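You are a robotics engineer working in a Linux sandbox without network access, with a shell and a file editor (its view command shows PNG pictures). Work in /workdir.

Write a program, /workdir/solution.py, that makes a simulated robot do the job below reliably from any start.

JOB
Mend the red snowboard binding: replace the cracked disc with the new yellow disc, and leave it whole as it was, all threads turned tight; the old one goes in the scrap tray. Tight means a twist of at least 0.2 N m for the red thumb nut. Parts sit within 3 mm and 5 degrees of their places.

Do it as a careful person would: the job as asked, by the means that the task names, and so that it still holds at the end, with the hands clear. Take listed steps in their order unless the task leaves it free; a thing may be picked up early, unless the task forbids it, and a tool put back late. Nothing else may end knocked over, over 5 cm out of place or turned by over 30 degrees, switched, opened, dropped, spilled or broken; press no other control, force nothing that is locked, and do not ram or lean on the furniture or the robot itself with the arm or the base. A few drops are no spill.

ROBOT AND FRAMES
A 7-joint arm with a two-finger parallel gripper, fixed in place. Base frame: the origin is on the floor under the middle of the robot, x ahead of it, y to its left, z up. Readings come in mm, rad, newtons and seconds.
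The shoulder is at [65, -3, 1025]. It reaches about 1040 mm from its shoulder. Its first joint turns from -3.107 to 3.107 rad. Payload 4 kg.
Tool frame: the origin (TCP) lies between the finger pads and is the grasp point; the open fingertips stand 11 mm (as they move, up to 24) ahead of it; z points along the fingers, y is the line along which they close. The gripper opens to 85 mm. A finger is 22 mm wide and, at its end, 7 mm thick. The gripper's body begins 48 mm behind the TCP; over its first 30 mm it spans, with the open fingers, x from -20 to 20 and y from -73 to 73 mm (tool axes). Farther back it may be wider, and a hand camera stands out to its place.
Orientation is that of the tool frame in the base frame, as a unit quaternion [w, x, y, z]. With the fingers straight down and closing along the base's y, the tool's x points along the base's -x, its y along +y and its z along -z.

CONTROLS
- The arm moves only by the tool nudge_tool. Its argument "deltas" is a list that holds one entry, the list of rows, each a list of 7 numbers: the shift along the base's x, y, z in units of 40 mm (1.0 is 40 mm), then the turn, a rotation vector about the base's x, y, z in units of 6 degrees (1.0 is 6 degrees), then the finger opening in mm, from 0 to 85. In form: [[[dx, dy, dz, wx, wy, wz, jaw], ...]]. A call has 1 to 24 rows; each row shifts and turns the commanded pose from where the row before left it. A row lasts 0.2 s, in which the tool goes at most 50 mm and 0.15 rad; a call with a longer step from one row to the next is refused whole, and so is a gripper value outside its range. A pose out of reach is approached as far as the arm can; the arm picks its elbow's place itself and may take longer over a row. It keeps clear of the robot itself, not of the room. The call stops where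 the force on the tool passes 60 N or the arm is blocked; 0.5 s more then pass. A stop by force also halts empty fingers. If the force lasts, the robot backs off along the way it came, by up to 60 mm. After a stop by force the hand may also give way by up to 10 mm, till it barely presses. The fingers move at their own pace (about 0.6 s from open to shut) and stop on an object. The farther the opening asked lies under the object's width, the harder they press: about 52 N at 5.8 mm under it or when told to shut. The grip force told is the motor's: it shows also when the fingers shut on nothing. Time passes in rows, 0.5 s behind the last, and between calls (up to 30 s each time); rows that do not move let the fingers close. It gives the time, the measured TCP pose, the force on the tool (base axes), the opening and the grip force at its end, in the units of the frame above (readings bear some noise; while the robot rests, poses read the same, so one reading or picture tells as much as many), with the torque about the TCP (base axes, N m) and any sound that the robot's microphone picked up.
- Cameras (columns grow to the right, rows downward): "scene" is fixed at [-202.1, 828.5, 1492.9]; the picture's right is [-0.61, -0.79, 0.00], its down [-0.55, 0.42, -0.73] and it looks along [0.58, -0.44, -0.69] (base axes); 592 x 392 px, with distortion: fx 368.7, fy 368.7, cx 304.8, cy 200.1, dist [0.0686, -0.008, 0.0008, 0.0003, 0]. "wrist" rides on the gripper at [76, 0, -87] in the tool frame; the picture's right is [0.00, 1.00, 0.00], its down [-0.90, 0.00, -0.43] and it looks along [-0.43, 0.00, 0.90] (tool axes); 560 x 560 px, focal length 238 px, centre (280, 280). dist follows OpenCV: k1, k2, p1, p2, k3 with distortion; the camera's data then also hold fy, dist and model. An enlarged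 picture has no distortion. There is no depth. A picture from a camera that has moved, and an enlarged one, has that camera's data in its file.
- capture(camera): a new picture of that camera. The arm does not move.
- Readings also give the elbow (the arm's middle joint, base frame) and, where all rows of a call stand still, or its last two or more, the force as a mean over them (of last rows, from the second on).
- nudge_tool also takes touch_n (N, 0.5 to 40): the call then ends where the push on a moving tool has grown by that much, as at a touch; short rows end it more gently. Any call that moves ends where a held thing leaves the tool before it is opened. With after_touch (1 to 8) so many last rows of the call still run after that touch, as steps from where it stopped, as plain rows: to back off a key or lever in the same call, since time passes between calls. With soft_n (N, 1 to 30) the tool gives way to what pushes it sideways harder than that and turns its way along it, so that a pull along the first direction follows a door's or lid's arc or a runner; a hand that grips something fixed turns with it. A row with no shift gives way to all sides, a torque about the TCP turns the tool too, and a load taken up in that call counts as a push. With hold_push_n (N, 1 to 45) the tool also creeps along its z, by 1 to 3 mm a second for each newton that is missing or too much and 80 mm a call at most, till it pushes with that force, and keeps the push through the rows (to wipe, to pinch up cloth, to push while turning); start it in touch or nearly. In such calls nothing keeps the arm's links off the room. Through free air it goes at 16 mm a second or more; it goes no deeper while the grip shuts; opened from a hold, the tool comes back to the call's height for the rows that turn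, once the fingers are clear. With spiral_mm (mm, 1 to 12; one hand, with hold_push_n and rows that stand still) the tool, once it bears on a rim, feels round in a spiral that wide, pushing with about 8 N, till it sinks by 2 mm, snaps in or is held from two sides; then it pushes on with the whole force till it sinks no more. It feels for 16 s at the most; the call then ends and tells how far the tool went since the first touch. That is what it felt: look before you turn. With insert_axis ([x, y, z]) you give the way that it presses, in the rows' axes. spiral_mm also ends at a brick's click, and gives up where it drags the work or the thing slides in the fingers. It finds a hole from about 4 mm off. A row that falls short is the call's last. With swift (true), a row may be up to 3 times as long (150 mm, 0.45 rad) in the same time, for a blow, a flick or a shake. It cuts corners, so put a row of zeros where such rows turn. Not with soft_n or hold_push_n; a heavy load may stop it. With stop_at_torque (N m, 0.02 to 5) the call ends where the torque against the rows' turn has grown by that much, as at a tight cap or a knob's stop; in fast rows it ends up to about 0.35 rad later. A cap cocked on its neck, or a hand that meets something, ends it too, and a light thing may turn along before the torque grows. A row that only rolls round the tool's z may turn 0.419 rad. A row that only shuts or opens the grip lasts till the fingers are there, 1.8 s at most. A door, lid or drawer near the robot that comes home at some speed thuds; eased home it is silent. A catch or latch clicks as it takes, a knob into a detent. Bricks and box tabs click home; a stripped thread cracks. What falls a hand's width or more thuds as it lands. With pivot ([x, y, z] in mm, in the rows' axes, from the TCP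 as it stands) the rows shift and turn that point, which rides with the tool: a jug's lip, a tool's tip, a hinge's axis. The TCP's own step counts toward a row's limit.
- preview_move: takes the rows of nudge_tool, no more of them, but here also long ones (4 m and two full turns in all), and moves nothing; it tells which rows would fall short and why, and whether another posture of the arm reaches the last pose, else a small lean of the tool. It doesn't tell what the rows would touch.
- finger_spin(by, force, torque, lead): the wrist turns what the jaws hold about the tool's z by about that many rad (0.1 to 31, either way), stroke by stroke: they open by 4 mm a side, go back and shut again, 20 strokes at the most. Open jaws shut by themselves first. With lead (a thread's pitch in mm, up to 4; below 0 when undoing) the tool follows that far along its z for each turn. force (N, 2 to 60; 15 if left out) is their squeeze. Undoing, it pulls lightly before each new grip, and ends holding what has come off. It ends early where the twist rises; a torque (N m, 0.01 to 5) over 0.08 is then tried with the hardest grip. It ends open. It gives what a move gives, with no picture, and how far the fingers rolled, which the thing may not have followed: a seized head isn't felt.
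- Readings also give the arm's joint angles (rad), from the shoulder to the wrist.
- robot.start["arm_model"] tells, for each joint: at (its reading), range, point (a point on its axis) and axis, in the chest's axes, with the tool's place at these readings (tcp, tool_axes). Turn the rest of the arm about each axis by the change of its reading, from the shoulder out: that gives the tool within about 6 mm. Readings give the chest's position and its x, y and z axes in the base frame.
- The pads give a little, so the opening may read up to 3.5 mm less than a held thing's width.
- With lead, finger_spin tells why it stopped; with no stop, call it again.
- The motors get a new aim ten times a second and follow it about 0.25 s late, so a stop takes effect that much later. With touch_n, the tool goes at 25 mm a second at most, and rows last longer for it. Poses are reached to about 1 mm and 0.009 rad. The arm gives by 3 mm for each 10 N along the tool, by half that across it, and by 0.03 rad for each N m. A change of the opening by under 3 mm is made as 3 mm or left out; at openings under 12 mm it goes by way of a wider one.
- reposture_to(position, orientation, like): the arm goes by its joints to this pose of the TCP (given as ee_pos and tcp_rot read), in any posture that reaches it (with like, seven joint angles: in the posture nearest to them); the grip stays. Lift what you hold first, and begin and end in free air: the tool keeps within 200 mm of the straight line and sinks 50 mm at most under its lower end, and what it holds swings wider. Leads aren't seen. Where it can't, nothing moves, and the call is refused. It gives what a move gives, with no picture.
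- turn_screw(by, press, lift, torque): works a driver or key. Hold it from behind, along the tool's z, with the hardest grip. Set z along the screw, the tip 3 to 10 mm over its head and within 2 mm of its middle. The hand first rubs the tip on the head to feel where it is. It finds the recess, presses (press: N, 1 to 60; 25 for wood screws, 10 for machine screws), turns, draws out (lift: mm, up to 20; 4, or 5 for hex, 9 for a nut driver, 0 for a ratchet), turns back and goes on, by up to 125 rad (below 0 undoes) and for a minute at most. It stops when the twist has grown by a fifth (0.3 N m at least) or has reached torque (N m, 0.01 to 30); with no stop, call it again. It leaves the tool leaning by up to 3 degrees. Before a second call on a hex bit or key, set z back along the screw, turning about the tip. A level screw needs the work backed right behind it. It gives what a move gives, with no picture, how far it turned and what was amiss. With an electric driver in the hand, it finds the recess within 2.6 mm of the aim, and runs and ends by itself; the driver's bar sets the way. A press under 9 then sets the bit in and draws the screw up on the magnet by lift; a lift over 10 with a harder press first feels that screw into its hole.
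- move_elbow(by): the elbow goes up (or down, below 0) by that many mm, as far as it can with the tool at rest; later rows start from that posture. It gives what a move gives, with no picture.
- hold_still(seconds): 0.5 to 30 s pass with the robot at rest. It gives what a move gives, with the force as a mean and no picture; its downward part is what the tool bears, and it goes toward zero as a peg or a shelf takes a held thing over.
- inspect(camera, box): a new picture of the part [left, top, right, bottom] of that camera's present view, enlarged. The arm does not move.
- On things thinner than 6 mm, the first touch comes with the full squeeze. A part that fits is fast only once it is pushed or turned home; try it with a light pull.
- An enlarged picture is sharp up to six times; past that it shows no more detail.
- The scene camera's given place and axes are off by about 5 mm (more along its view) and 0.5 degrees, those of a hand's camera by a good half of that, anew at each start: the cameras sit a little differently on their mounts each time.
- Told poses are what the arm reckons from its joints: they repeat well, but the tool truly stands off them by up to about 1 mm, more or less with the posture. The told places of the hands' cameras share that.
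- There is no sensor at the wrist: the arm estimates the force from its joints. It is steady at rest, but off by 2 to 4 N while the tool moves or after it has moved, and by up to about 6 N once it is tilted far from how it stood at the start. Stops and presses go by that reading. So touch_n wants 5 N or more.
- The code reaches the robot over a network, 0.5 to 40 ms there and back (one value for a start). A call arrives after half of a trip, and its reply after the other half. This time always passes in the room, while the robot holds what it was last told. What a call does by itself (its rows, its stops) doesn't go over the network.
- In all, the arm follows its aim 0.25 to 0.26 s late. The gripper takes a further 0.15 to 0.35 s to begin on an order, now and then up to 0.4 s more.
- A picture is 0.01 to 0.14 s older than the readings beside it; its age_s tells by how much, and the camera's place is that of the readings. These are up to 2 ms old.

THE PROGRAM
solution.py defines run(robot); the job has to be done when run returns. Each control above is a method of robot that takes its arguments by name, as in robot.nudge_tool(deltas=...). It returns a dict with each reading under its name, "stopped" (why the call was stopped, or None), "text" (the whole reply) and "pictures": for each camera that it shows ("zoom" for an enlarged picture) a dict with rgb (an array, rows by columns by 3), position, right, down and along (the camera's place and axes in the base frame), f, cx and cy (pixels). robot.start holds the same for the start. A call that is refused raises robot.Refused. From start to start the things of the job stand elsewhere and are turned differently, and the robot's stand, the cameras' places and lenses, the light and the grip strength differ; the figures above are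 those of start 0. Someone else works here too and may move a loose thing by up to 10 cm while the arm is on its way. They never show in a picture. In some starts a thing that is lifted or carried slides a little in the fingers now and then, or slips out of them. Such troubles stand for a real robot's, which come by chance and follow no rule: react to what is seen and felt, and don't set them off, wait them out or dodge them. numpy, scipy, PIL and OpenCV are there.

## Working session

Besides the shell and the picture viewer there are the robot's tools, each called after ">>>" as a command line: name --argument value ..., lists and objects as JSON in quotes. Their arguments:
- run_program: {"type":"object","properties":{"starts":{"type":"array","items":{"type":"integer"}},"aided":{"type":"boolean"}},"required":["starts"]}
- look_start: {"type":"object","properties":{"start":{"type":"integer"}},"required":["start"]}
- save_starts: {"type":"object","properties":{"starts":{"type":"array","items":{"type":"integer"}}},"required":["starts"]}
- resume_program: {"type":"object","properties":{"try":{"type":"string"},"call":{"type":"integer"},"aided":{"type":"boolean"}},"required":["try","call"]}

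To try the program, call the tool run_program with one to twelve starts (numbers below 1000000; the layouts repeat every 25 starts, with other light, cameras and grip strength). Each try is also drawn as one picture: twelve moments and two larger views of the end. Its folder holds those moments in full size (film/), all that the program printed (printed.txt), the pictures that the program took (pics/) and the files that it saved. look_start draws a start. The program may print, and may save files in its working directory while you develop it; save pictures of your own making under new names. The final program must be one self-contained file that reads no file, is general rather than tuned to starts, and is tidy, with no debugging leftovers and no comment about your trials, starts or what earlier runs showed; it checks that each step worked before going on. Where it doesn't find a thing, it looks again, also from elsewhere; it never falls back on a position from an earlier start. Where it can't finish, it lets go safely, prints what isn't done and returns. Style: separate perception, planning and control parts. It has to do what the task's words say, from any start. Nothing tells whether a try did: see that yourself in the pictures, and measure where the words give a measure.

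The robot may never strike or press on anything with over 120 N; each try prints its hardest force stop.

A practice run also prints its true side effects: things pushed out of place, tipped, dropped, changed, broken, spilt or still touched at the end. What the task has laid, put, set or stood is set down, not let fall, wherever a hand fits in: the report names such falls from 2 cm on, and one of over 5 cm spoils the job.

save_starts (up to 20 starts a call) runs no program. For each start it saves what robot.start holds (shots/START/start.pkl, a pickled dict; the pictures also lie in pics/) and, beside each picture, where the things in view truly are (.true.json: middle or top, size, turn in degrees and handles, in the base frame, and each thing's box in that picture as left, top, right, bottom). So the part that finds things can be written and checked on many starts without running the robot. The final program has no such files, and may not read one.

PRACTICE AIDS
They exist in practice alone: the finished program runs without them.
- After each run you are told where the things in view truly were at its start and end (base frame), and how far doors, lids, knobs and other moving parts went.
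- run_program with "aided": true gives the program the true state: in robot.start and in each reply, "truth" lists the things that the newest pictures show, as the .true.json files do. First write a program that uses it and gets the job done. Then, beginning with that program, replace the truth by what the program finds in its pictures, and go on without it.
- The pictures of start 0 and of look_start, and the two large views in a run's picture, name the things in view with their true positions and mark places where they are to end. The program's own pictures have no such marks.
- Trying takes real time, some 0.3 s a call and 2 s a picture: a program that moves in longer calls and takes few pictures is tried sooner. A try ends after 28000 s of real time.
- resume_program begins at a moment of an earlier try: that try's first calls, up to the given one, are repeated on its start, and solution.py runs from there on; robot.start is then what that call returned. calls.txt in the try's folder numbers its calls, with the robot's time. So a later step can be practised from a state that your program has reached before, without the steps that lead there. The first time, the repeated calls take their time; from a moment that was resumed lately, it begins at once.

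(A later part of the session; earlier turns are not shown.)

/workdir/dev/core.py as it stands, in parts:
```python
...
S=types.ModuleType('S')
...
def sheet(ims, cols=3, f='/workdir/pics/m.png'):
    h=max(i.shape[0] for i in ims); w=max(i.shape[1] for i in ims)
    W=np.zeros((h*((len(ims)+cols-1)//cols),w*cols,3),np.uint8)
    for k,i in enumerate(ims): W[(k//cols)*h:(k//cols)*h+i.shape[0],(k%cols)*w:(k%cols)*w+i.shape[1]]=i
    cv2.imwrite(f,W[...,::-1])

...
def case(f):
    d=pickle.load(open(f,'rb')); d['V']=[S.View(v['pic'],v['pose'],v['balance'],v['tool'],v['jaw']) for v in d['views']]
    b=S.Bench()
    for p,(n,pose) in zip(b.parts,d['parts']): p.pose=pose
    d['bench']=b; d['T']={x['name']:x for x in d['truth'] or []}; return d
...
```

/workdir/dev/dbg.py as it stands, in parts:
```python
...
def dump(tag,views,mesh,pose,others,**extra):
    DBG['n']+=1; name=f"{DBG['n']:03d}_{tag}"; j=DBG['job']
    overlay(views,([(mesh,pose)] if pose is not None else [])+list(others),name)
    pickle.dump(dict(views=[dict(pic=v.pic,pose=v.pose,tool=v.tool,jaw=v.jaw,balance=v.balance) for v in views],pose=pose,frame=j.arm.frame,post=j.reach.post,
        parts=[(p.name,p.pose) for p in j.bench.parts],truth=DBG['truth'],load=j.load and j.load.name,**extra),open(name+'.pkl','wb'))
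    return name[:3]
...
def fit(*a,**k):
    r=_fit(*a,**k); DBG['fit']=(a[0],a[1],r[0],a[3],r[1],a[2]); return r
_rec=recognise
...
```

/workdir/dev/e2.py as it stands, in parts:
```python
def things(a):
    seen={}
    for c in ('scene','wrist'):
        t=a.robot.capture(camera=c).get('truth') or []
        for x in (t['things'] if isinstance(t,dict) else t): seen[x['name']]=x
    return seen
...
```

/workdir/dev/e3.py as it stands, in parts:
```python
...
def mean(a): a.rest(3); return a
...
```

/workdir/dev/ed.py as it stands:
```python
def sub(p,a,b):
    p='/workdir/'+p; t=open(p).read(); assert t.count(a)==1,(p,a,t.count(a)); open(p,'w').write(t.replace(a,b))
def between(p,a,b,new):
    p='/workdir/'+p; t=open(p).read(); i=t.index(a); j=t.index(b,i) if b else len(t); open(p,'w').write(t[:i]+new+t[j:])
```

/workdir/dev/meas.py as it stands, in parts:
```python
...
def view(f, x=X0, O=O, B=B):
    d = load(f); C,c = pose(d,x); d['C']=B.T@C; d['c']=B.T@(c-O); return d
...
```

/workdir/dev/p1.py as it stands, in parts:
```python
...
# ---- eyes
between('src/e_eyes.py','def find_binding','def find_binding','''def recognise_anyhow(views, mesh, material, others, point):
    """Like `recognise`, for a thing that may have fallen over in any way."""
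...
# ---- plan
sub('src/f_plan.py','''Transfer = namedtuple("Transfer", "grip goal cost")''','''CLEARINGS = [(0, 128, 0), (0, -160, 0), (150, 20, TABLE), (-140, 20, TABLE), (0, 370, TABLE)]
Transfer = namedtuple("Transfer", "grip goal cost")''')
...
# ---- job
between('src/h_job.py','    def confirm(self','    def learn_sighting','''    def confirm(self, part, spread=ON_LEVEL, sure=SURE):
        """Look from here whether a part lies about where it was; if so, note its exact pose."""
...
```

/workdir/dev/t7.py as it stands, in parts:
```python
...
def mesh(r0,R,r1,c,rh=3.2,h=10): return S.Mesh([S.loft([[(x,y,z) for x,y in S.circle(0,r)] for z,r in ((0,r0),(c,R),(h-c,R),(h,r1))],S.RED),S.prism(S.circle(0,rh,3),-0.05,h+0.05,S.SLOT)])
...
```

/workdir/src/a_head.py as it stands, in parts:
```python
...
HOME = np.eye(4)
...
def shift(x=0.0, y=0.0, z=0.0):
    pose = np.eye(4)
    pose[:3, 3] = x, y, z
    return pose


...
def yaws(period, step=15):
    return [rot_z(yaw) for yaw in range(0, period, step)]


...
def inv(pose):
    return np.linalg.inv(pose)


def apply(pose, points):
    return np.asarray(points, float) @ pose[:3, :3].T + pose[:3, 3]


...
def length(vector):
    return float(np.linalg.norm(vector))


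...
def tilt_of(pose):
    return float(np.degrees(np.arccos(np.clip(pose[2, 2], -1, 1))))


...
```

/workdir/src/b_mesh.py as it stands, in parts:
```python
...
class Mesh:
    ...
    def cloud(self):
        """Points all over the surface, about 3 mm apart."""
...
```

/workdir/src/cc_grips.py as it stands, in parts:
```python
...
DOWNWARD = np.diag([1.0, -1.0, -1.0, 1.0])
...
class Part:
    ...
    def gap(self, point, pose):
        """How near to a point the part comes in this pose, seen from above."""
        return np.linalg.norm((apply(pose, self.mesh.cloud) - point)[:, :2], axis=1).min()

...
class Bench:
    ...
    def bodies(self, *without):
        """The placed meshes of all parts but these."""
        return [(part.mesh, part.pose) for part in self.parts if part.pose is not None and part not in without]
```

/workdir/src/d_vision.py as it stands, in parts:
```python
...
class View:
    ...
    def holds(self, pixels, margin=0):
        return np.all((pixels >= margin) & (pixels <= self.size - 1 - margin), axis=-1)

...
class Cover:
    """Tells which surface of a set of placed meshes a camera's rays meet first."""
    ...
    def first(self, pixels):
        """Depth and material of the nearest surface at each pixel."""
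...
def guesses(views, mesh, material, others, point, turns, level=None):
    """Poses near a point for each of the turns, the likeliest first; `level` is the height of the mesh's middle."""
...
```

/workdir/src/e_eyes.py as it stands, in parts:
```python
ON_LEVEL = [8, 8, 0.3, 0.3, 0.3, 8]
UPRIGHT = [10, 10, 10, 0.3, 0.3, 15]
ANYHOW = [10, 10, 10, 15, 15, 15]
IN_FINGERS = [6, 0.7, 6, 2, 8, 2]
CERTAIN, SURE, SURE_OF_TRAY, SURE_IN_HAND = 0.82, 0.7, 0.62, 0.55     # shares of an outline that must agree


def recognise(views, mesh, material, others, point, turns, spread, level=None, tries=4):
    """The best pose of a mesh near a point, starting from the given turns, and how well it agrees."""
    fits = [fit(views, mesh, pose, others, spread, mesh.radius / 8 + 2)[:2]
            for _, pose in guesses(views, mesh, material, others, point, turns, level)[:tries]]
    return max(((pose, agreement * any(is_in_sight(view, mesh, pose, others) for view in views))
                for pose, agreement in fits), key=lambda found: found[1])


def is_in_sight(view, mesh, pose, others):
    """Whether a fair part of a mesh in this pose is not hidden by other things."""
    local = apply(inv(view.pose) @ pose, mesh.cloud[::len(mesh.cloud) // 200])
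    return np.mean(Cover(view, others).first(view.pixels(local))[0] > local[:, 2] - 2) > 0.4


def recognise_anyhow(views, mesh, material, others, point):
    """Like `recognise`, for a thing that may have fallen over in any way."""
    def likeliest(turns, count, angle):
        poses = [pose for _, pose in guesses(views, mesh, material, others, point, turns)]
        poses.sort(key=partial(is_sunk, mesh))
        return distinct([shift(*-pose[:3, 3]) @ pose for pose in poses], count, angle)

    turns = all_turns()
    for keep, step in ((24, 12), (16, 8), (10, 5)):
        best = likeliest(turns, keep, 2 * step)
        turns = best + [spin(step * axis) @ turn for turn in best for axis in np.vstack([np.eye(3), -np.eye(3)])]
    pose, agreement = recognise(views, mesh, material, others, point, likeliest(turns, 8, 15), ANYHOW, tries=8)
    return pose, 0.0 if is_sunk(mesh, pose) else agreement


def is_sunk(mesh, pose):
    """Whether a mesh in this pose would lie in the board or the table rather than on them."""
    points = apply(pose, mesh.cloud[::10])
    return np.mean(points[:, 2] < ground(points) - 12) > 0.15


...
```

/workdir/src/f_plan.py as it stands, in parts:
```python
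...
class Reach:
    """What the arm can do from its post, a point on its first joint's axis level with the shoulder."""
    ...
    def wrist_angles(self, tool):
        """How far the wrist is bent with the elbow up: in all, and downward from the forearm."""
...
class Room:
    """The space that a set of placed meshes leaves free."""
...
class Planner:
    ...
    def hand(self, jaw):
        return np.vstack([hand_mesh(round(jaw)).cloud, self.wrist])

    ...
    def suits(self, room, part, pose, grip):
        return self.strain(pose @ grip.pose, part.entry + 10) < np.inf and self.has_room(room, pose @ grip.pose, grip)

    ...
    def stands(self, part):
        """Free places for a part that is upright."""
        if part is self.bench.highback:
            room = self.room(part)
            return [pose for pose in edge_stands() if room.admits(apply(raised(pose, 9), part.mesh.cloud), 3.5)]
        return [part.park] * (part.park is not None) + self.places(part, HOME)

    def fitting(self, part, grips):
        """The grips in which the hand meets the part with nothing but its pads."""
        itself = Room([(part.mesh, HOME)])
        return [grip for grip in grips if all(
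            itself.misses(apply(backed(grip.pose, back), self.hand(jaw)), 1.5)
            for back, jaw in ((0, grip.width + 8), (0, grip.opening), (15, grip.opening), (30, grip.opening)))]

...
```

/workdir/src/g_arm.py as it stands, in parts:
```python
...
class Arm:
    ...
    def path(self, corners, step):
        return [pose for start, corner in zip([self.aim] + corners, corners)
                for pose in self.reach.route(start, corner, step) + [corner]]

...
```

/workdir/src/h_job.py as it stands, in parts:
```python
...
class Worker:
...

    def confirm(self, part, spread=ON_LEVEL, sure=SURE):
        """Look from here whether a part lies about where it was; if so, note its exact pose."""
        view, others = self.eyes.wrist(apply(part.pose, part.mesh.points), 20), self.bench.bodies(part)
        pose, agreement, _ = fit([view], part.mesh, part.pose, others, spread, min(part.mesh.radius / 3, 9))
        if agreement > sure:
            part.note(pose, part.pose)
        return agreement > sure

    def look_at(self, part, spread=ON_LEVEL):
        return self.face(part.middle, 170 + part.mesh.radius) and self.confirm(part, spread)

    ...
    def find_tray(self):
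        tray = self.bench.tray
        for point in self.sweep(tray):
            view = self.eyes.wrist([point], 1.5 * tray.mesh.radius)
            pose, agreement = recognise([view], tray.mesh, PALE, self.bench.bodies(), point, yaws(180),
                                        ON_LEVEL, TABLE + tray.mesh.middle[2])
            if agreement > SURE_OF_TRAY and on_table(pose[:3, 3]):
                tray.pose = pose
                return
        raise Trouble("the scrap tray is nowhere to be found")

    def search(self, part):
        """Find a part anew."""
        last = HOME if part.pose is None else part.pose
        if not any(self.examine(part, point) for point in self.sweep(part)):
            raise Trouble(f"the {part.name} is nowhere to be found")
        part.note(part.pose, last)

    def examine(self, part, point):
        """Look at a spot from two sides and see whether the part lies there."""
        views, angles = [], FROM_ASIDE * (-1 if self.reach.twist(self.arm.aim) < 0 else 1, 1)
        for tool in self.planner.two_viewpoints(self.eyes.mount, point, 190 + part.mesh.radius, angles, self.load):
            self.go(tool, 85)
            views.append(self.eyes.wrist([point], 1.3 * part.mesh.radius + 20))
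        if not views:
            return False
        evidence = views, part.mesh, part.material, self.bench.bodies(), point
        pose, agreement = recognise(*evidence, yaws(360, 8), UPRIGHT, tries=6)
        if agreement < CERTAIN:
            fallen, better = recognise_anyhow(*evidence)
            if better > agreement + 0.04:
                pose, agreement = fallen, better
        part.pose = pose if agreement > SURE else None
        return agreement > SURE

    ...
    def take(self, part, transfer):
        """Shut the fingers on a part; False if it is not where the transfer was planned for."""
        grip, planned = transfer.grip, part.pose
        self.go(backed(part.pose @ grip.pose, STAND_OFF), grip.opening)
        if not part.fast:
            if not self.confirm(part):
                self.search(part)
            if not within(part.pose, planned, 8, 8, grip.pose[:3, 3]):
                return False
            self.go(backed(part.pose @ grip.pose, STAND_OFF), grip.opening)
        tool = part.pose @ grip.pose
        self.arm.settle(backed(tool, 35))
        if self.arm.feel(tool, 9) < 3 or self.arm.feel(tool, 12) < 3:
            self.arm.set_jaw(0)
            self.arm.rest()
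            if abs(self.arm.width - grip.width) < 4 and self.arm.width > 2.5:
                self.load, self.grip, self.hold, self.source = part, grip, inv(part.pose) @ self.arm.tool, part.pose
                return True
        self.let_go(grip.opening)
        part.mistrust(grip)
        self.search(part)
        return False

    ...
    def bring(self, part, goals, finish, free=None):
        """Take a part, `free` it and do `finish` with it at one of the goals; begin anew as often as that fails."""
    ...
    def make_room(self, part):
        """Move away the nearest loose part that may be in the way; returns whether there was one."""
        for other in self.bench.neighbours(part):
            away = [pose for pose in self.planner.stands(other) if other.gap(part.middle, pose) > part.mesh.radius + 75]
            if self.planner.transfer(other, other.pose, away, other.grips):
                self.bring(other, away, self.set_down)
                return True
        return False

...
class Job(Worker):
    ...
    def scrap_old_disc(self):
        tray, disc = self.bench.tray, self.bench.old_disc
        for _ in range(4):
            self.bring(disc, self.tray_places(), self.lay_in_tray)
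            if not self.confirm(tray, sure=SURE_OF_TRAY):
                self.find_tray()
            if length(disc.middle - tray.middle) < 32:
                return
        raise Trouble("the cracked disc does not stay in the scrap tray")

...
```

```bash
cd /workdir/dev; cat > t18.py <<'P'
from core import *
import re
for run in sys.argv[1:]:
  for dr in sorted(glob.glob(f'../runs/{run}_start*')):
    L=open(dr+'/log.txt').read(); m=re.search(r'search yellow disc.*?recognise (\d+).*?\] ([\d.]+) \d+s',L,re.S)
    if not m: continue
    d=case(f'{dr}/{m[1]}_rec.pkl'); b=d['bench']; p=b.new_disc; out=[]; R=S.Reach(d['post'])
    if 'yellow disc' not in d['T']: continue
    tr=S.apply(S.inv(d['frame']),d['T']['yellow disc']['centre'])
    for v in d['V']:
        pose,a,_=S.fit([v],p.mesh,d['pose'],[],[8,8,8,.3,.3,8],6); out.append(f"{(S.apply(pose,p.mesh.middle)-tr).round(1)} {a:.2f} {R.wrist_angles(v.tool).round()}")
    print(dr[8:],m[2],(S.apply(d['pose'],p.mesh.middle)-tr).round(1),'|',*out)
P
python3 t18.py 021 022 023 2>&1 | tr -s ' ' | cut -c1-170
```

```text
021_start0 0.98 [-0. 0.4 0.6] | [-0.1 0.7 1.1] 0.98 [58. 38.] [-0.1 0.2 1.2] 0.97 [61. 41.]
021_start1 0.98 [-0. 1.1 0.9] | [-0.2 1.2 1.2] 0.98 [59. 39.] [0.1 0.8 1.7] 0.96 [59. 39.]
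021_start10 0.99 [-0.1 -0.5 0.1] | [-0.2 -0.2 0.7] 0.98 [50. 34.] [-0.2 -0.8 0.8] 0.98 [75. 51.]
021_start11 0.97 [-0.1 -0.5 -0.6] | [-0.2 -0.5 -0.6] 0.96 [53. 36.] [ 0. -0.4 -0.6] 0.96 [52. 36.]
021_start2 0.99 [-0.2 -0.4 0.4] | [-0.2 -0.3 0.7] 0.98 [67. 46.] [-0.3 -0.5 0.4] 0.98 [45. 27.]
021_start3 0.97 [-0.2 -0.2 0.8] | [-0.3 -0.4 0.7] 0.96 [70. 47.] [-0.2 0.1 0.5] 0.96 [68. 46.]
021_start4 0.98 [ 0.6 -0.6 1.1] | [ 0.4 -0.6 0.7] 0.97 [60. 39.] [ 0.8 -0.6 1. ] 0.98 [59. 38.]
021_start5 0.97 [ 0.4 -0.8 0.7] | [ 0.4 -0.7 1.1] 0.95 [52. 36.] [ 0.4 -0.9 0.7] 0.98 [51. 35.]
021_start6 0.69 [1. 0.7 0.8] | [ 1.3 -0.2 2.9] 0.96 [52. 36.] [0.4 1. 2.1] 0.98 [51. 35.]
021_start7 0.96 [ 0.3 -0.5 0.9] | [ 0.1 -0.5 0.6] 0.93 [53. 37.] [ 0.6 -0.5 0.8] 0.95 [53. 37.]
021_start8 0.98 [ 0.1 -1. 0.5] | [ 0.1 -0.9 0.8] 0.97 [71. 48.] [ 0.2 -1.3 -0.3] 0.96 [69. 47.]
021_start9 0.98 [-0. 0.5 0.8] | [-0.1 0.6 0.7] 0.97 [64. 43.] [-0. 0.2 1.6] 0.96 [65. 44.]
022_start0 0.97 [-0.4 0.1 0.5] | [-0.8 0.5 1.3] 0.98 [59. 38.] [-0.3 -0.1 1.4] 0.96 [62. 41.]
022_start1 0.98 [-0.1 1.1 0.8] | [-0.2 1.2 0.9] 0.97 [59. 39.] [0.1 0.9 1.6] 0.95 [59. 39.]
022_start11 0.97 [-0.1 -0.5 -0.1] | [-0.1 -0.3 -0.5] 0.96 [53. 37.] [-0. -0.6 -0.2] 0.96 [53. 37.]
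022_start2 0.99 [-0.1 -0.1 0.3] | [ 0.1 -0. 0.5] 0.98 [68. 47.] [-0.3 -0.2 0.3] 0.98 [46. 28.]
022_start3 0.98 [-0.2 0.2 0.8] | [-0. 0.3 0.8] 0.98 [69. 47.] [-0.4 0.1 0.6] 0.95 [68. 46.]
022_start37 0.97 [ 0.1 -0.1 0.9] | [ 0.1 -0. 0.8] 0.94 [59. 42.] [ 0.1 -0.2 0.9] 0.96 [56. 40.]
022_start5 0.97 [ 0.4 -1.1 0.9] | [ 0.5 -1. 1.2] 0.95 [51. 35.] [ 0.4 -1.1 0.7] 0.97 [51. 35.]
022_start54 0.98 [0.5 0.2 0.7] | [0.6 0.4 0.9] 0.98 [60. 40.] [ 0.4 -0. 1.4] 0.97 [60. 40.]
022_start6 0.71 [0.8 0.7 0.4] | [ 1. -0.3 2.8] 0.98 [52. 35.] [0.4 1.1 1.7] 0.98 [52. 35.]
022_start7 0.95 [ 0.3 -0.7 0.8] | [ 0.3 -0.7 0.9] 0.94 [54. 38.] [ 0.3 -0.8 0.8] 0.95 [52. 36.]
022_start8 0.98 [ 0. -1.3 0.5] | [ 0.1 -1.2 0.5] 0.97 [70. 48.] [-0.1 -1.5 0.1] 0.97 [69. 47.]
022_start9 0.98 [0.1 0.3 0.7] | [0.1 0.5 0.9] 0.97 [64. 43.] [-0. -0.1 1.4] 0.97 [64. 43.]
023_start0 0.96 [0. 0.8 1.2] | [-0. 0.8 1.5] 0.97 [58. 35.] [-0.1 0.7 1.4] 0.91 [ 50. -45.]
023_start1 0.97 [0.4 0.9 0.7] | [0.2 1. 1. ] 0.98 [59. 36.] [0.5 0.7 1.2] 0.93 [32. -8.]
023_start3 0.92 [-0.4 0.2 1.4] | [ 0. -0. 0.7] 0.97 [67. 42.] [-0.5 0.7 0.6] 0.95 [30. -3.]
023_start37 0.95 [0.3 0.1 0. ] | [ 0.3 -0.1 0.4] 0.95 [30. 8.] [0. 0.3 0.6] 0.92 [78. 24.]
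023_start5 0.92 [ 0.5 -1.1 0.2] | [ 0.5 -1. 0.9] 0.94 [29. 3.] [ 0.2 -1.4 0.4] 0.91 [77. 23.]
023_start54 0.92 [0.6 0.4 0.8] | [0.3 0.4 0.9] 0.98 [60. 36.] [0.8 0.1 1.3] 0.96 [32. -9.]
023_start77 0.85 [ 0.1 -1.2 0.5] | [ 0.4 -1.3 0.4] 0.96 [66. 42.] [-0.1 -1. -0.1] 0.93 [30. -3.]
023_start79 0.98 [-0.5 -0.8 0.1] | [-0.4 -0.8 0.5] 0.98 [60. 36.] [-0.7 -0.8 0.5] 0.95 [32. -9.]
023_start81 0.67 [-1.6 1.2 1.7] | [-0.8 2.3 0.1] 0.94 [29. 4.] [-1.2 0.6 0.7] 0.87 [72. 21.]
023_start83 0.49 [-0.6 0.2 -4.2] | [1.4 0.2 1.8] 0.97 [70. 44.] [-1.2 -0.1 -2.9] 0.95 [29. -3.]
023_start86 0.96 [-0.2 0.3 -0.5] | [-0.2 0.1 0.1] 0.94 [29. 5.] [-0.5 0.4 -0.1] 0.93 [72. 21.]
023_start9 0.93 [0.5 0.2 0.3] | [0.2 0.3 0.6] 0.96 [63. 40.] [0.7 0. 0.9] 0.98 [31. -3.]
```

```bash
cd /workdir/dev; cat > t22.py <<'P'
# offline evaluation of examine on recorded cases
from core import *
import re, time, os
from multiprocessing import Pool
TN={'strap':'red strap','highback':'red highback','footbed':'red-striped footbed','thumb nut':'red thumb nut','cracked disc':'cracked disc','yellow disc':'yellow disc'}
def cases():
    out=[]
    for dr in sorted(glob.glob('../runs/02[0-9]_start*')+glob.glob('../runs/0[3-9]?_start*')):
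        if not os.path.exists(dr+'/log.txt'): continue
        cur=None; last=None; n0=0
        for l in open(dr+'/log.txt'):
            m=re.search(r' search (.*)',l)
            if m: cur=m[1].strip(); last=None; n0+=1
            if 'find_tray' in l: cur=None
            m=re.search(r'recognise (\d+) (\[.*?\])',l)
            if m and cur and m[2]!=last:
                last=m[2]
                if n0>1 or dr[8:] in('021_start6','023_start83','023_start81','023_start77'): out.append((dr,m[1],cur))
    return out
def one(c):
    dr,n,name=c; d=case(f'{dr}/{n}_rec.pkl'); b=d['bench']
    part=[p for p in b.parts if p.name==name and p.pose is None]
    if not part: return None
    part=part[0]; t=time.time()
    pose,a=S.identify(d['V'],part.mesh,part.material,b.bodies(),d['point'])
    tr=[(S.apply(S.inv(d['frame']),x['centre']),x) for x in d['truth'] or [] if x['name'].startswith(TN[name])]
    mid=S.apply(pose,part.mesh.middle)
    if tr: c,x=min(tr,key=lambda o:S.length(o[0]-mid)); err=mid-c; tt=x.get('tilt'); near=S.length(c-d['point'])
    else: err=np.full(3,999.); tt=None; near=999
    return dict(key=f'{dr[8:]}/{n}',name=name,a=a,err=err,tilt=S.tilt_of(pose),tt=tt,near=near,t=time.time()-t,pose=pose)
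if __name__=='__main__':
    C=cases(); 
    if len(sys.argv)>2: C=[c for c in C if re.search(sys.argv[2],f'{c[0][8:]}/{c[1]} {c[2]}')]
    print(len(C))
    with Pool(2) as p: R=[r for r in p.map(one,C,1) if r]
    pickle.dump(R,open(f'/tmp/t22_{sys.argv[1]}.pkl','wb'))
P
python3 - <<'P'
from ed import *
between('src/h_job.py','''        evidence = views, part.mesh''','''        part.pose = pose if agreement > SURE else None''','''        pose, agreement = identify(views, part.mesh, part.material, self.bench.bodies(), point)
''')
sub('src/e_eyes.py','def is_sunk(','''def identify(*evidence):
    """The pose of a loose thing near a point, upright if that fits, and how well it agrees."""
    pose, agreement = recognise(*evidence, yaws(360, 8), UPRIGHT, tries=6)
    if agreement < CERTAIN:
        fallen, better = recognise_anyhow(*evidence)
        if better > agreement + 0.04:
            return fallen, better
    return pose, agreement


def is_sunk(''')
P
export OMP_NUM_THREADS=1 OPENBLAS_NUM_THREADS=1; python3 -c "
import t22; C=t22.cases(); print(len(C))
from collections import Counter; print(Counter(c[2] for c in C)); print(Counter(c[0] for c in C))"
```

```text
132
Counter({'strap': 38, 'thumb nut': 24, 'footbed': 23, 'highback': 22, 'yellow disc': 13, 'cracked disc': 12})
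Counter({'../runs/021_start2': 14, '../runs/022_start7': 11, '../runs/022_start11': 10, '../runs/022_start1': 8, '../runs/021_start10': 7, '../runs/023_start5': 7, '../runs/022_start6': 6, '../runs/021_start5': 5, '../runs/022_start0': 5, '../runs/021_start1': 4, '../runs/021_start6': 4, '../runs/022_start54': 4, '../runs/022_start8': 4, '../runs/023_start3': 4, '../runs/021_start7': 3, '../runs/023_start0': 3, '../runs/023_start1': 3, '../runs/021_start0': 2, '../runs/021_start9': 2, '../runs/022_start5': 2, '../runs/022_start9': 2, '../runs/023_start54': 2, '../runs/023_start79': 2, '../runs/023_start83': 2, '../runs/020_start37': 1, '../runs/020_start5': 1, '../runs/020_start54': 1, '../runs/020_start59': 1, '../runs/020_start60': 1, '../runs/020_start62': 1, '../runs/021_start11': 1, '../runs/021_start3': 1, '../runs/021_start4': 1, '../runs/021_start8': 1, '../runs/022_start2': 1, '../runs/022_start3': 1, '../runs/022_start37': 1, '../runs/023_start77': 1, '../runs/023_start81': 1, '../runs/023_start9': 1})
```

```bash
cd /workdir/dev; export OMP_NUM_THREADS=1 OPENBLAS_NUM_THREADS=1; time timeout 570 python3 t22.py old 2>&1 | tail -5
```

```text
132
real	9m30.018s
user	0m0.445s
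sys	0m0.060s
```

```bash
cd /workdir/dev; pkill -f t22.py; export OMP_NUM_THREADS=1 OPENBLAS_NUM_THREADS=1; nohup python3 t22.py old > /tmp/t22_old.log 2>&1 &
sleep 2; cd /workdir; grep -n "tray\|INJECT\|search\|found\|recognise" runs/023_start1/log.txt | cut -c1-200 | sed -n 1,60p
```

```text
2:[8] recognise 002 [10.  0. 68.] [ 15.1 -11.2  8.2][ 0. -0. -0.9] 0.94 1s
8:[28] find_tray
10:[37]  recognise 006 [ 47. 462. -10.] [ 38.7 438.4 -32.4][-0.1 -0.3 92.1] 0.96 2s
11:[37] tray [ 38.7 438.4 -32.4][-0.1 -0.3 92.1] TRUTH-err [-0.4  0.6  7.1] dyaw 0.0 tilt 0.3/None
12:[37] search yellow disc
15:[53]  recognise 008 [179. 254. -10.] [183.1 247. -31.9][ -0.2 -0.1 -60.2] 0.97 5s
16:[53] found [183.1 247. -31.9][ -0.2 -0.1 -60.2] TRUTH-err [0.4 0.9 0.7] dyaw -0.3 tilt 0.2/0
105:[441] INJECT belief tray
113:[465]  confirm scrap tray 030 False 0.0 moved [12.9  1.3] [109.5 465.5 -32.4][ -0.1 -0.3 118.3] TRUTH-err [69.6 40.6  7.1] dyaw 25.0 tilt 0.3/None
114:[465]  find_tray
116:[467]   recognise 032 [257. 363. -10.] [336.8 321.4 -32. ][ 0.  0. 13.2] 0.66 2s
117:[467]  tray [336.8 321.4 -32. ][ 0.  0. 13.2] TRUTH-err [ 297.7 -116.3    7.5] dyaw 11.1 tilt 0.0/None
135:[490]    search cracked disc
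138:[499]     recognise 037 [113. 336. -10.] [112. 339.6 -19.2][ 0.5 -0.3 15.9] 0.43 4s
139:[499]     recognise 038 [113. 336. -10.] [113.6 335.6 -7.1][-143.4 -66.4  -3.4] 0.94 3s
140:[499]    found [113.6 335.6 -7.1][-143.4 -66.4  -3.4] TRUTH-err [-0.8  2.1 -3.5] dyaw 17.7 tilt 157.9/23
142:[530] confirm scrap tray 039 False 0.45 moved [4.8 6.7] [332.1 320.3 -32. ][0. 0. 6.5] TRUTH-err [ 297.7 -116.3    7.5] dyaw 11.1 tilt 0.0/None
143:[530] find_tray
146:[536]  recognise 041 [307. 300. -10.] [377.2 322.8 -32. ][ -0.  -0. 113.5] 0.23 1s
147:[538]  recognise 042 [311. 198. -10.] [424.6 166.4 -32. ][ 0.  0. 81.3] 0.18 2s
150:[544]  recognise 044 [303. 342. -10.] [397.7 286.1 -32. ][ 0. -0. -4.9] 0.17 2s
151:[546]  recognise 045 [ 16. 128.  34.] [-22.2 67.7 -32. ][ 0. 0. 75.] 0.0 1s
152:[547]  recognise 046 [ 56. 430. -10.] [ 39.5 438.6 -32.2][ 0. -0.3 92. ] 0.97 2s
153:[547] tray [ 39.5 438.6 -32.2][ 0. -0.3 92. ] TRUTH-err [0.4 0.9 7.3] dyaw -0.0 tilt 0.3/None
160:[572]   search cracked disc
171:[604]    recognise 049 [114. 338. -10.] [112.9 341.4 -25.2][  0.   0.2 -167. ] 0.23 3s
172:[604]    recognise 050 [114. 338. -10.] [114.5 336.7 -6.1][ -68.4 -147.1 -24.2] 0.97 3s
173:[604]   found [114.5 336.7 -6.1][ -68.4 -147.1 -24.2] TRUTH-err [-0.   2.  -2.4] dyaw 12.8 tilt 156.7/23
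180:[657]   search cracked disc
183:[678]    recognise 053 [164. 351. -10.] [166.9 350.3 -31.1][ -0.4  0.4 -14.5] 0.95 3s
184:[678]   found [166.9 350.3 -31.1][ -0.4  0.4 -14.5] TRUTH-err [0.6 0.2 1.5] dyaw -0.5 tilt 0.5/0
192:[702]  confirm scrap tray 056 True 0.96 moved [1.  0.5] [ 38.6 439.1 -32.4][-0. -0.3 92.5] TRUTH-err [0.2 0.6 7.2] dyaw -0.5 tilt 0.2/None
201:[711] confirm scrap tray 059 True 0.95 moved [0.3 0.2] [ 38.6 438.9 -32.6][-0.2 -0.4 92.5] TRUTH-err [0.2 0.5 6.9] dyaw -0.5 tilt 0.4/None
202:[711] INJECT push baseplate
```

```bash
cd /workdir/dev; python3 - <<'P'
from core import *
ims=[cv2.imread(f'../runs/023_start1/{n}.jpg')[...,::-1] for n in ('032_rec','038_rec')]
ims=[cv2.resize(i,None,fx=420/i.shape[0],fy=420/i.shape[0]) for i in ims]
sheet([np.hstack(ims)],1)
P
grep -h "\] *tray \[" ../runs/02*/log.txt | grep -v "TRUTH-err \[ *-\?[0-9][0-9]" | awk '{print $2,$3,$4,$5}' | tr -d '[]' | cut -c1-30 | awk '{printf "(%d,%d) ", $2,$3}' | tr ' ' '\n' | sort -u | tr '\n' ' '; echo; grep -h "confirm scrap tray" ../runs/02*/log.txt | awk '{print $6}' | sort -n | tr '\n' ' '
```

```text
(-19,370) (-26,373) (-27,373) (-29,372) (-30,365) (-69,398) (-70,399) (-71,400) (-72,399) (-73,399) (-73,400) (-74,399) (-75,399) (-75,400) (-76,399) (-76,400) (-76,401) (-77,399) (-77,400) (-77,401) (-78,399) (-78,400) (-78,401) (-81,401) (38,438) (39,438) (41,437) (42,437) 
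False False False False False True True True True True True True True True True True True True True True True True True True True True True True True True True True True True True True True True True True True True True True True True True True True True True True True True True True True True True True True True True True True True True True True True True True True True 
```

View /workdir/pics/m.png

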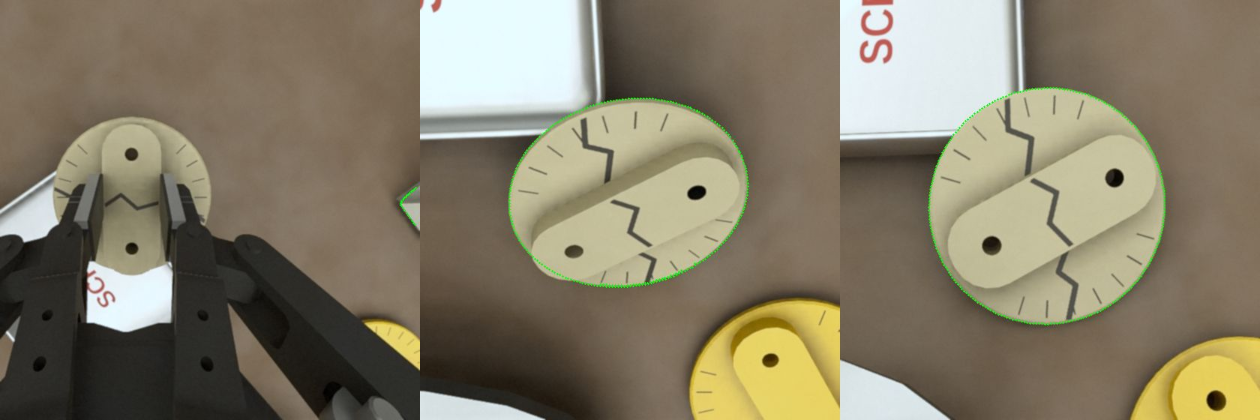

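```bash
cd /workdir/dev; grep -h "confirm scrap tray" ../runs/02*/log.txt | awk '{print $7}' | sort -n | tr '\n' ' '; python3 - <<'P'
from ed import *
between('src/e_eyes.py','def recognise(views','def recognise_anyhow','''def recognise(views, mesh, material, others, point, turns, spread, level=None, tries=4):
    """The best pose of a mesh near a point, starting from the given turns, and how well it agrees."""
    poses = [fit(views, mesh, pose, others, spread, mesh.radius / 8 + 2)[0]
             for _, pose in guesses(views, mesh, material, others, point, turns, level)[:tries]]
    return max(((pose, agreement_of(views, mesh, pose, others)) for pose in poses), key=lambda found: found[1])


def agreement_of(views, mesh, pose, others):
    """How well the views that show a mesh agree with this pose, if each may be off as far as the arm can be."""
    shown = [view for view in views if is_in_sight(view, mesh, pose, others)]
    return float(np.mean([fit([view], mesh, pose, others, ARM_ERROR, 2.5)[1] for view in shown] or 0))


def is_in_sight(view, mesh, pose, others):
    """Whether a fair part of a mesh in this pose lies in the picture and is not hidden by other things."""
    local = apply(inv(view.pose) @ pose, mesh.cloud[::len(mesh.cloud) // 200])
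    pixels = view.pixels(local)
    return np.mean(view.holds(pixels) & (Cover(view, others + view.hand()).first(pixels)[0] > local[:, 2] - 2)) > 0.4


''')
between('src/e_eyes.py','def identify(','def is_sunk(','''def identify(*evidence):
    """The pose of a loose thing near a point, and how well it agrees; in doubt it lies right side up."""
    found = [recognise(*evidence, yaws(360, 8), UPRIGHT, tries=6)]
    if found[0][1] < CERTAIN:
        fallen, agreement = recognise_anyhow(*evidence)
        lean = shift(*-fallen[:3, 3]) @ fallen @ (HOME if tilt_of(fallen) < 90 else DOWNWARD)
        found += [recognise(*evidence, [lean @ turn for turn in yaws(360, 8)], ANYHOW), (fallen, agreement)]
    return max(zip(found, (0, 0.04, 0.06)), key=lambda pair: pair[0][1] - pair[1])[0]


''')
sub('src/e_eyes.py','IN_FINGERS = [6, 0.7, 6, 2, 8, 2]\n','IN_FINGERS = [6, 0.7, 6, 2, 8, 2]\nARM_ERROR = [1, 1, 1, 0.1, 0.1, 0.1]\n')
P
sleep 500; cat /tmp/t22_old.log; ls -la /tmp/t22_old.pkl
```

```text
0.0 0.0 0.06 0.45 0.55 0.66 0.92 0.94 0.94 0.94 0.94 0.94 0.95 0.95 0.95 0.95 0.95 0.95 0.95 0.95 0.95 0.95 0.95 0.95 0.95 0.95 0.95 0.95 0.95 0.95 0.96 0.96 0.96 0.96 0.96 0.96 0.96 0.96 0.96 0.96 0.96 0.96 0.96 0.96 0.96 0.96 0.96 0.96 0.96 0.96 0.96 0.96 0.96 0.96 0.97 0.97 0.97 0.97 0.97 0.97 0.97 0.97 0.97 0.97 0.97 0.97 0.97 0.97 0.97 0.97 0.97 0.97 0.98 0.98 132ls: cannot access '/tmp/t22_old.pkl': No such file or directory
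```

```bash
cd /workdir/dev; cat t13.py; ls -la /tmp/t22_old.pkl
```

```text
# moved loose things: does the planner get them to their goals?
from core import *
import time
POSTS=[[-523,28],[-622,-72],[-455,-80],[-572,-122],[-522,78],[-622,-23],[-472,-72],[-573,-23]]
rng=np.random.default_rng(int(sys.argv[1])); name=sys.argv[2]
class W(S.Job):
    def __init__(s,b,P): s.bench,s.planner,s.log=b,P,[]
    def take(s,part,t): s.load=part; s.t=t; s.log.append(f"{part.name[:5]}:{S.tilt_of(part.pose@t.grip.pose@S.DOWNWARD):.0f}->{S.apply(t.goal,part.mesh.middle)[:2].round().astype(int)}"); return True
    def lift(s,p): p.fast=False; return True
    def set_down(s,g): s.load.pose=g; return True
    def click_home(s,g): s.load.pose=g; s.load.fast=True; return True
def slide(b,p):
    room=S.Room(b.bodies(p)); z0=S.apply(p.pose,p.mesh.points)[:,2].min()
    room.points=room.points[(room.points[:,2]>z0+2.5)]; room.points=np.vstack([room.points]+[room.points[room.points[:,2]<z0+40]*(1,1,0)+(0,0,z0+5)]*(name=='nut'))
    for _ in range(200):
        a=rng.uniform(0,2*np.pi); d=np.array([np.cos(a),np.sin(a),0]); L=rng.uniform(40,100); turn=rng.uniform(-90,90); best=None; hop=rng.random()<.5
        for u in np.arange(2,L,2):
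            q=S.shift(*d*u)@S.about(p.middle,S.rot_z(turn*u/100))@p.pose; c=S.apply(q,p.mesh.cloud[::2]); m=S.apply(q,p.mesh.middle)
            if not room.misses(c,6) or (z0>-10 and (abs(m[0])>88 or m[1]>200)) or not -130<m[0]<230:
                if hop: continue
                break
            best=q,u
        if best and best[1]>30: return best[0]
bad=0; N=int(sys.argv[3]); kinds={}
for trial in range(N):
    post=np.array(POSTS[trial%8]+[254.]); b=S.Bench(); P=S.Planner(b,S.Reach(post))
    b.new_disc.pose=S.HOME; b.tray.pose=S.shift(-70,400,-32)@S.rot_z(90); b.old_disc.pose=b.tray.pose@S.shift(0,0,3.5)
    if len(sys.argv)>5:
        b.footbed.park=S.shift(0,135,-5)
        for q,xy in zip(b.nuts,eval(sys.argv[5])): q.park=S.shift(*xy)
    for q in (b.strap,b.highback,b.footbed,*b.nuts): q.pose=q.park; q.fast=False
    order=[*b.nuts,b.footbed,b.highback,b.strap]
    p=b.nuts[rng.integers(2)] if name=='nut' else getattr(b,name)
    if name=='new_disc':
        from layouts import layout
        while 1:
            T=layout(int(rng.integers(13)))
            if 'yellow disc' in T and 'bind scrap' in T: break
        bp=T['red baseplate']; yaw=bp['yaw']+90
        s=np.array(T['red highback']['centre'][:2])-bp['centre'][:2]; yaw+=180*round((S.heading(s)-yaw)/180)
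        F=S.shift(*bp['centre'][:2],772)@S.rot_z(yaw)@S.shift(-4.2,0,0); post=P.reach.post=S.apply(S.inv(F),(60,0,1025)); y=T['yellow disc']; tr=T['bind scrap']
        p.pose=S.shift(*S.apply(S.inv(F),y['centre'])[:2],-32.5)@S.rot_z(y['yaw']+90-yaw); b.tray.pose=S.shift(*S.apply(S.inv(F),tr['top'])[:2],-32)@S.rot_z(tr['yaw']-yaw); b.old_disc.pose=b.tray.pose@S.shift(0,0,3.5)
    else:
        for q in order[:order.index(p)]: q.pose=q.home; q.fast=True
    q=slide(b,p)
    if q is None: print('stuck'); continue
    p.note(q,p.pose); at=p.middle.round(); w=W(b,P); t=time.time()
    goals=[p.home@t for t in S.yaws(360,30)] if name=='nut' else [S.HOME,S.rot_z(180)] if name=='new_disc' else [p.home]
    try: w.bring(p,goals,w.click_home); ok=True
    except S.Trouble as e: ok=False; bad+=1
    kinds[len(w.log)]=kinds.get(len(w.log),0)+1
    if not ok or len(w.log)>int(sys.argv[4]): print('ok ' if ok else 'BAD',post[:2].round(),at[:2],round(S.heading(q[:3,0])),' '.join(w.log),f'{time.time()-t:.0f}s',flush=True)
print(name,'bad',bad,'of',N,kinds)ls: cannot access '/tmp/t22_old.pkl': No such file or directory
```

```bash
cd /workdir/dev; python3 - <<'P'
from ed import *
sub('src/h_job.py','''            away = [pose for pose in self.planner.stands(other) if other.gap(part.middle, pose) > part.mesh.radius + 75]
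''','''            away = self.planner.refuges(other, part)
''')
sub('src/f_plan.py','''    def fitting(self''','''    def refuges(self, part, other):
        """Places away from another part where a part can still be taken when its turn comes."""
        earlier = self.bench.binding[:self.bench.binding.index(part)]
        room = Room(self.bench.bodies(part) + [(fitted.mesh, fitted.home) for fitted in earlier])
        return [pose for pose in self.stands(part) if part.gap(other.middle, pose) > other.mesh.radius + 75
                and any(self.suits(room, part, pose, grip) for grip in part.grips)]

    def fitting(self''')
t=open('/workdir/src/h_job.py').read().replace(', sure=SURE_OF_TRAY','').replace('SURE_OF_TRAY','SURE').replace('def confirm(self, part, spread=ON_LEVEL, sure=SURE)','def confirm(self, part)').replace('agreement > sure','agreement > SURE')
t=t.replace('others, spread, min(part.mesh.radius / 3, 9))','others, ON_LEVEL, min(part.mesh.radius / 3, 9))').replace('def look_at(self, part, spread=ON_LEVEL)','def look_at(self, part)').replace('self.confirm(part, spread)','self.confirm(part)')
open('/workdir/src/h_job.py','w').write(t)
sub('src/e_eyes.py','CERTAIN, SURE, SURE_OF_TRAY, SURE_IN_HAND = 0.82, 0.7, 0.62, 0.55 ','CERTAIN, SURE, SURE_IN_HAND = 0.82, 0.7, 0.55 ')
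sub('dev/t13.py','''    try: w.bring(p,goals,w.click_home); ok=True
''','''    try:
        w.bring(p,goals,w.click_home); ok=True; n=len(w.log)
        for r in order[order.index(p)+1:] if p in order else []:
            w.bring(r,[r.home@t for t in S.yaws(360,30)] if r in b.nuts else [r.home],w.click_home); w.log.pop()
''')
P
grep -n "spread\|SURE" ../src/h_job.py; sleep 240; ls -la /tmp/t22_old.pkl
```

```text
109:                                          pivot=shift(0, 0, level), camera_spread=[3, 3, 8, 0.5, 0.5, 0.5])
110:        if agreement < SURE:
121:        if agreement > SURE:
123:        return agreement > SURE
153:            if agreement > SURE and on_table(pose[:3, 3]):
174:        part.pose = pose if agreement > SURE else None
175:        return agreement > SURE
185:        if agreement > SURE_IN_HAND:
188:        return agreement > SURE_IN_HAND
195:        if agreement > SURE_IN_HAND:ls: cannot access '/tmp/t22_old.pkl': No such file or directory
```

```bash
ps aux | grep t22 | head; sleep 300; ls -la /tmp/t22_old.pkl
```

```text
agent     5454  0.0  0.0   4320  2672 ?        S    08:02   0:00 grep t22
ls: cannot access '/tmp/t22_old.pkl': No such file or directory
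```

```bash
ps aux | grep t22 | grep -v grep | cut -c1-150; cat /tmp/t22_old.log; ls -la /tmp/t22_old.pkl; cd /workdir; diff -rq src bak/src_023
```

```text
132
multiprocessing.pool.RemoteTraceback: 
"""
Traceback (most recent call last):
  File "/workdir/dev/t22.py", line 21, in one
    dr,n,name=c; d=case(f'{dr}/{n}_rec.pkl'); b=d['bench']
                   ~~~~^^^^^^^^^^^^^^^^^^^^^
  File "/workdir/dev/core.py", line 33, in case
    d=pickle.load(open(f,'rb')); d['V']=[S.View(v['pic'],v['pose'],v['balance'],v['tool'],v['jaw']) for v in d['views']]
                  ~~~~^^^^^^^^
FileNotFoundError: [Errno 2] No such file or directory: '../runs/021_start0/025_rec.pkl'
"""

The above exception was the direct cause of the following exception:

Traceback (most recent call last):
  File "/workdir/dev/t22.py", line 35, in <module>
    with Pool(2) as p: R=[r for r in p.map(one,C,1) if r]
                                     ~~~~~^^^^^^^^^
FileNotFoundError: [Errno 2] No such file or directory: '../runs/021_start0/025_rec.pkl'
Files src/a_head.py and bak/src_023/a_head.py differ
Files src/e_eyes.py and bak/src_023/e_eyes.py differ
Files src/f_plan.py and bak/src_023/f_plan.py differ
Files src/g_arm.py and bak/src_023/g_arm.py differ
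Files src/h_job.py and bak/src_023/h_job.py differls: cannot access '/tmp/t22_old.pkl': No such file or directory
```

```bash
cd /workdir/dev; df -h /workdir | tail -1; for d in ../runs/02*; do echo -n "$(basename $d):$(ls $d/*.pkl 2>/dev/null | wc -l)/$(ls $d/*.jpg 2>/dev/null | wc -l) "; done; echo; python3 - <<'P'
from ed import *
sub('dev/t22.py',"                if n0>1 or dr[8:] in(","                if not os.path.exists(f'{dr}/{m[1]}_rec.pkl'): continue\n                if n0>1 or dr[8:] in(")
between('dev/t22.py',"    with Pool(2) as p:",None,'''    with Pool(2) as p:
        for r in p.imap(one,C,1):
            if r: print(r['key'],r['name'],f"a={r['a']:.2f} err={r['err'].round(1)} tilt={r['tilt']:.0f}/{r['tt']} near={r['near']:.0f} {r['t']:.0f}s",flush=True)
''')
P
export OMP_NUM_THREADS=1 OPENBLAS_NUM_THREADS=1; nohup python3 t22.py new > /tmp/t22_new.log 2>&1 &
sleep 200; cat /tmp/t22_new.log
```

```text
/dev/vda        252G  7.5G   74G  10% /
020_start37:48/48 020_start5:76/76 020_start51:71/71 020_start53:72/72 020_start54:52/52 020_start56:70/70 020_start57:67/67 020_start59:73/73 020_start60:76/76 020_start61:69/69 020_start62:73/73 020_start75:66/66 021_start0:22/26 021_start1:28/36 021_start10:31/33 021_start11:123/127 021_start2:57/59 021_start3:23/25 021_start4:23/25 021_start5:148/150 021_start6:28/32 021_start7:24/28 021_start8:140/144 021_start9:108/114 022_start0:102/102 022_start1:129/129 022_start11:95/95 022_start2:74/74 022_start3:133/133 022_start37:77/77 022_start5:87/87 022_start54:52/52 022_start6:89/89 022_start7:100/100 022_start8:86/86 022_start9:52/52 023_start0:76/76 023_start1:98/98 023_start3:83/83 023_start37:68/68 023_start5:117/117 023_start54:77/77 023_start77:67/67 023_start79:76/76 023_start81:69/69 023_start83:19/19 023_start86:67/67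 023_start9:76/76 024_start1:0/0 024_start3:0/0 025_start3:4/4 025_start6:4/4 
122
020_start37/048 thumb nut a=0.82 err=[-0.3 -0.  -0.2] tilt=0/0 near=3 3s
020_start5/030 cracked disc a=0.97 err=[ 0.7 -0.4 -0.2] tilt=0/0 near=0 5s
020_start54/048 thumb nut a=0.87 err=[0.2 0.4 1.6] tilt=0/0 near=2 3s
020_start59/039 yellow disc a=0.95 err=[-0.3  0.3  0.8] tilt=0/0 near=14 5s
020_start60/050 thumb nut a=0.93 err=[ 0.6 -0.9 -0.9] tilt=0/0 near=2 3s
020_start62/046 thumb nut a=0.96 err=[ 0.2 -0.1  0.2] tilt=0/0 near=2 3s
021_start0/012 strap a=0.93 err=[ 0.3 -0.2 -0.8] tilt=15/16 near=47 32s
021_start1/015 strap a=0.94 err=[ 0.5  0.5 -0.9] tilt=0/0 near=39 4s
021_start10/012 strap a=0.15 err=[186.2 138.  862. ] tilt=92/175 near=753 33s
021_start10/014 strap a=0.16 err=[173.9 297.8 708.5] tilt=93/175 near=817 33s
021_start10/016 strap a=0.35 err=[-95.3 181.9 781.7] tilt=91/175 near=800 32s
021_start10/021 strap a=0.12 err=[118.4 253.7 761.2] tilt=0/175 near=820 33s
021_start10/025 strap a=0.15 err=[148.  292.9 772.2] tilt=113/175 near=804 33s
021_start10/028 strap a=0.15 err=[168.4 318.2 696.6] tilt=78/175 near=799 30s
021_start10/031 strap a=0.17 err=[163.1 308.1 710.5] tilt=81/175 near=790 30s
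021_start2/012 strap a=0.82 err=[-0.6 -0.1  0. ] tilt=52/53 near=21 30s
021_start2/016 strap a=0.82 err=[-0.7 -0.1  0.3] tilt=52/53 near=21 30s
021_start2/019 strap a=0.82 err=[-0.6  0.8  0.1] tilt=52/52 near=20 30s
```

```bash
sleep 575; tail -n +20 /tmp/t22_new.log | tr -s ' ' | cut -c1-110
```

```text
021_start2/023 strap a=0.82 err=[-0.6 -0. 0.2] tilt=52/52 near=21 30s
021_start2/027 strap a=0.83 err=[-0.6 0.1 0.1] tilt=52/52 near=21 30s
021_start2/030 strap a=0.83 err=[-0.8 0.7 -0.3] tilt=52/53 near=21 31s
021_start2/034 strap a=0.83 err=[-0.6 0.9 -0.1] tilt=52/53 near=21 31s
021_start2/037 strap a=0.83 err=[-0.4 0.8 0.2] tilt=52/53 near=21 33s
021_start2/041 strap a=0.83 err=[-0.4 0.6 -0.5] tilt=52/53 near=21 33s
021_start2/044 strap a=0.83 err=[-0.9 0.1 -0.1] tilt=52/53 near=21 32s
021_start2/048 strap a=0.84 err=[-0.9 0.2 0.2] tilt=52/53 near=20 30s
021_start2/051 strap a=0.79 err=[-0.7 0.6 0.5] tilt=52/53 near=21 31s
021_start2/055 strap a=0.82 err=[-0.7 0.6 -0.4] tilt=52/53 near=21 32s
021_start2/058 strap a=0.83 err=[-0.8 1. -0.4] tilt=52/53 near=20 31s
021_start3/017 highback a=0.92 err=[ 0.2 0.8 -0.3] tilt=2/2 near=55 4s
021_start4/016 highback a=0.91 err=[-0.3 -0.1 -0.7] tilt=81/81 near=26 28s
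021_start5/016 highback a=0.91 err=[ 0.2 -0.5 0.1] tilt=81/81 near=24 28s
021_start5/038 highback a=0.92 err=[-0.4 -0. -0. ] tilt=81/81 near=24 30s
021_start5/057 highback a=0.92 err=[-0.2 -0.2 -0.2] tilt=81/81 near=24 30s
021_start5/126 highback a=0.90 err=[ 0.1 -0. 0.2] tilt=81/81 near=24 29s
021_start5/149 highback a=0.90 err=[ 0.3 -0.5 0.4] tilt=81/81 near=24 28s
021_start6/008 yellow disc a=0.98 err=[1. 0.7 0.8] tilt=1/0 near=16 4s
021_start6/010 yellow disc a=0.98 err=[0.8 0.7 1.4] tilt=0/0 near=39 4s
021_start6/014 strap a=0.92 err=[ 1.8 0.3 -0.1] tilt=16/16 near=21 30s
021_start7/012 strap a=0.84 err=[-0.1 -0.5 -0.9] tilt=3/2 near=37 30s
021_start7/025 footbed a=0.13 err=[256.4 161.8 30.4] tilt=0/0 near=404 28s
022_start0/019 highback a=0.95 err=[-0.2 0.1 1.4] tilt=81/81 near=24 27s
022_start0/034 footbed a=0.91 err=[ 0.1 0.5 -0.2] tilt=23/23 near=37 28s
022_start0/039 footbed a=0.91 err=[ 1. 0.5 -0. ] tilt=26/26 near=20 27s
022_start0/059 cracked disc a=0.94 err=[ 0.1 -0.4 0.6] tilt=4/5 near=36 5s
022_start0/070 yellow disc a=0.97 err=[1.1 0.2 0.7] tilt=0/0 near=14 4s
022_start1/059 footbed a=0.70 err=[-117.3 -26.1 0.2] tilt=0/0 near=54 26s
022_start1/061 footbed a=0.09 err=[386.4 -75.7 66.3] tilt=0/0 near=321 26s
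022_start1/063 footbed a=0.25 err=[311.8 92.2 44.7] tilt=67/0 near=375 31s
022_start1/065 footbed a=0.94 err=[ 0. -0.5 0.4] tilt=0/0 near=58 33s
022_start1/074 highback a=0.88 err=[0.1 0.1 0.3] tilt=81/81 near=25 32s
022_start1/082 highback a=0.90 err=[-0.2 0.5 0.2] tilt=81/81 near=24 30s
022_start1/098 strap a=0.90 err=[0.7 0.1 0.9] tilt=175/175 near=19 30s
022_start1/119 strap a=0.92 err=[0.8 0.3 1.4] tilt=176/175 near=33 29s
022_start11/016 highback a=0.92 err=[-0.1 -0.3 -0.7] tilt=81/81 near=25 26s
022_start11/058 thumb nut a=0.28 err=[198.9 -32.8 -24.6] tilt=67/0 near=190 27s
022_start11/060 thumb nut a=0.35 err=[215.4 -43.8 -22.6] tilt=80/0 near=219 27s
022_start11/062 thumb nut a=0.40 err=[172. 5.5 -10.7] tilt=79/0 near=174 27s
022_start11/064 thumb nut a=0.95 err=[-0. -0.6 -1.1] tilt=0/0 near=2 3s
022_start11/067 thumb nut a=0.34 err=[189.4 -28. -33.1] tilt=94/0 near=186 27s
022_start11/069 thumb nut a=0.37 err=[215.7 -44. -22.9] tilt=80/0 near=217 27s
022_start11/071 thumb nut a=0.39 err=[172. 5.4 -10.7] tilt=79/0 near=173 26s
022_start11/073 thumb nut a=0.96 err=[-0. -0.8 -1.3] tilt=0/0 near=2 3s
022_start11/094 strap a=0.70 err=[ 0.2 0. -2.1] tilt=76/79 near=23 29s
022_start2/012 strap a=0.87 err=[-0.1 -0.2 -1.1] tilt=1/2 near=11 3s
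```

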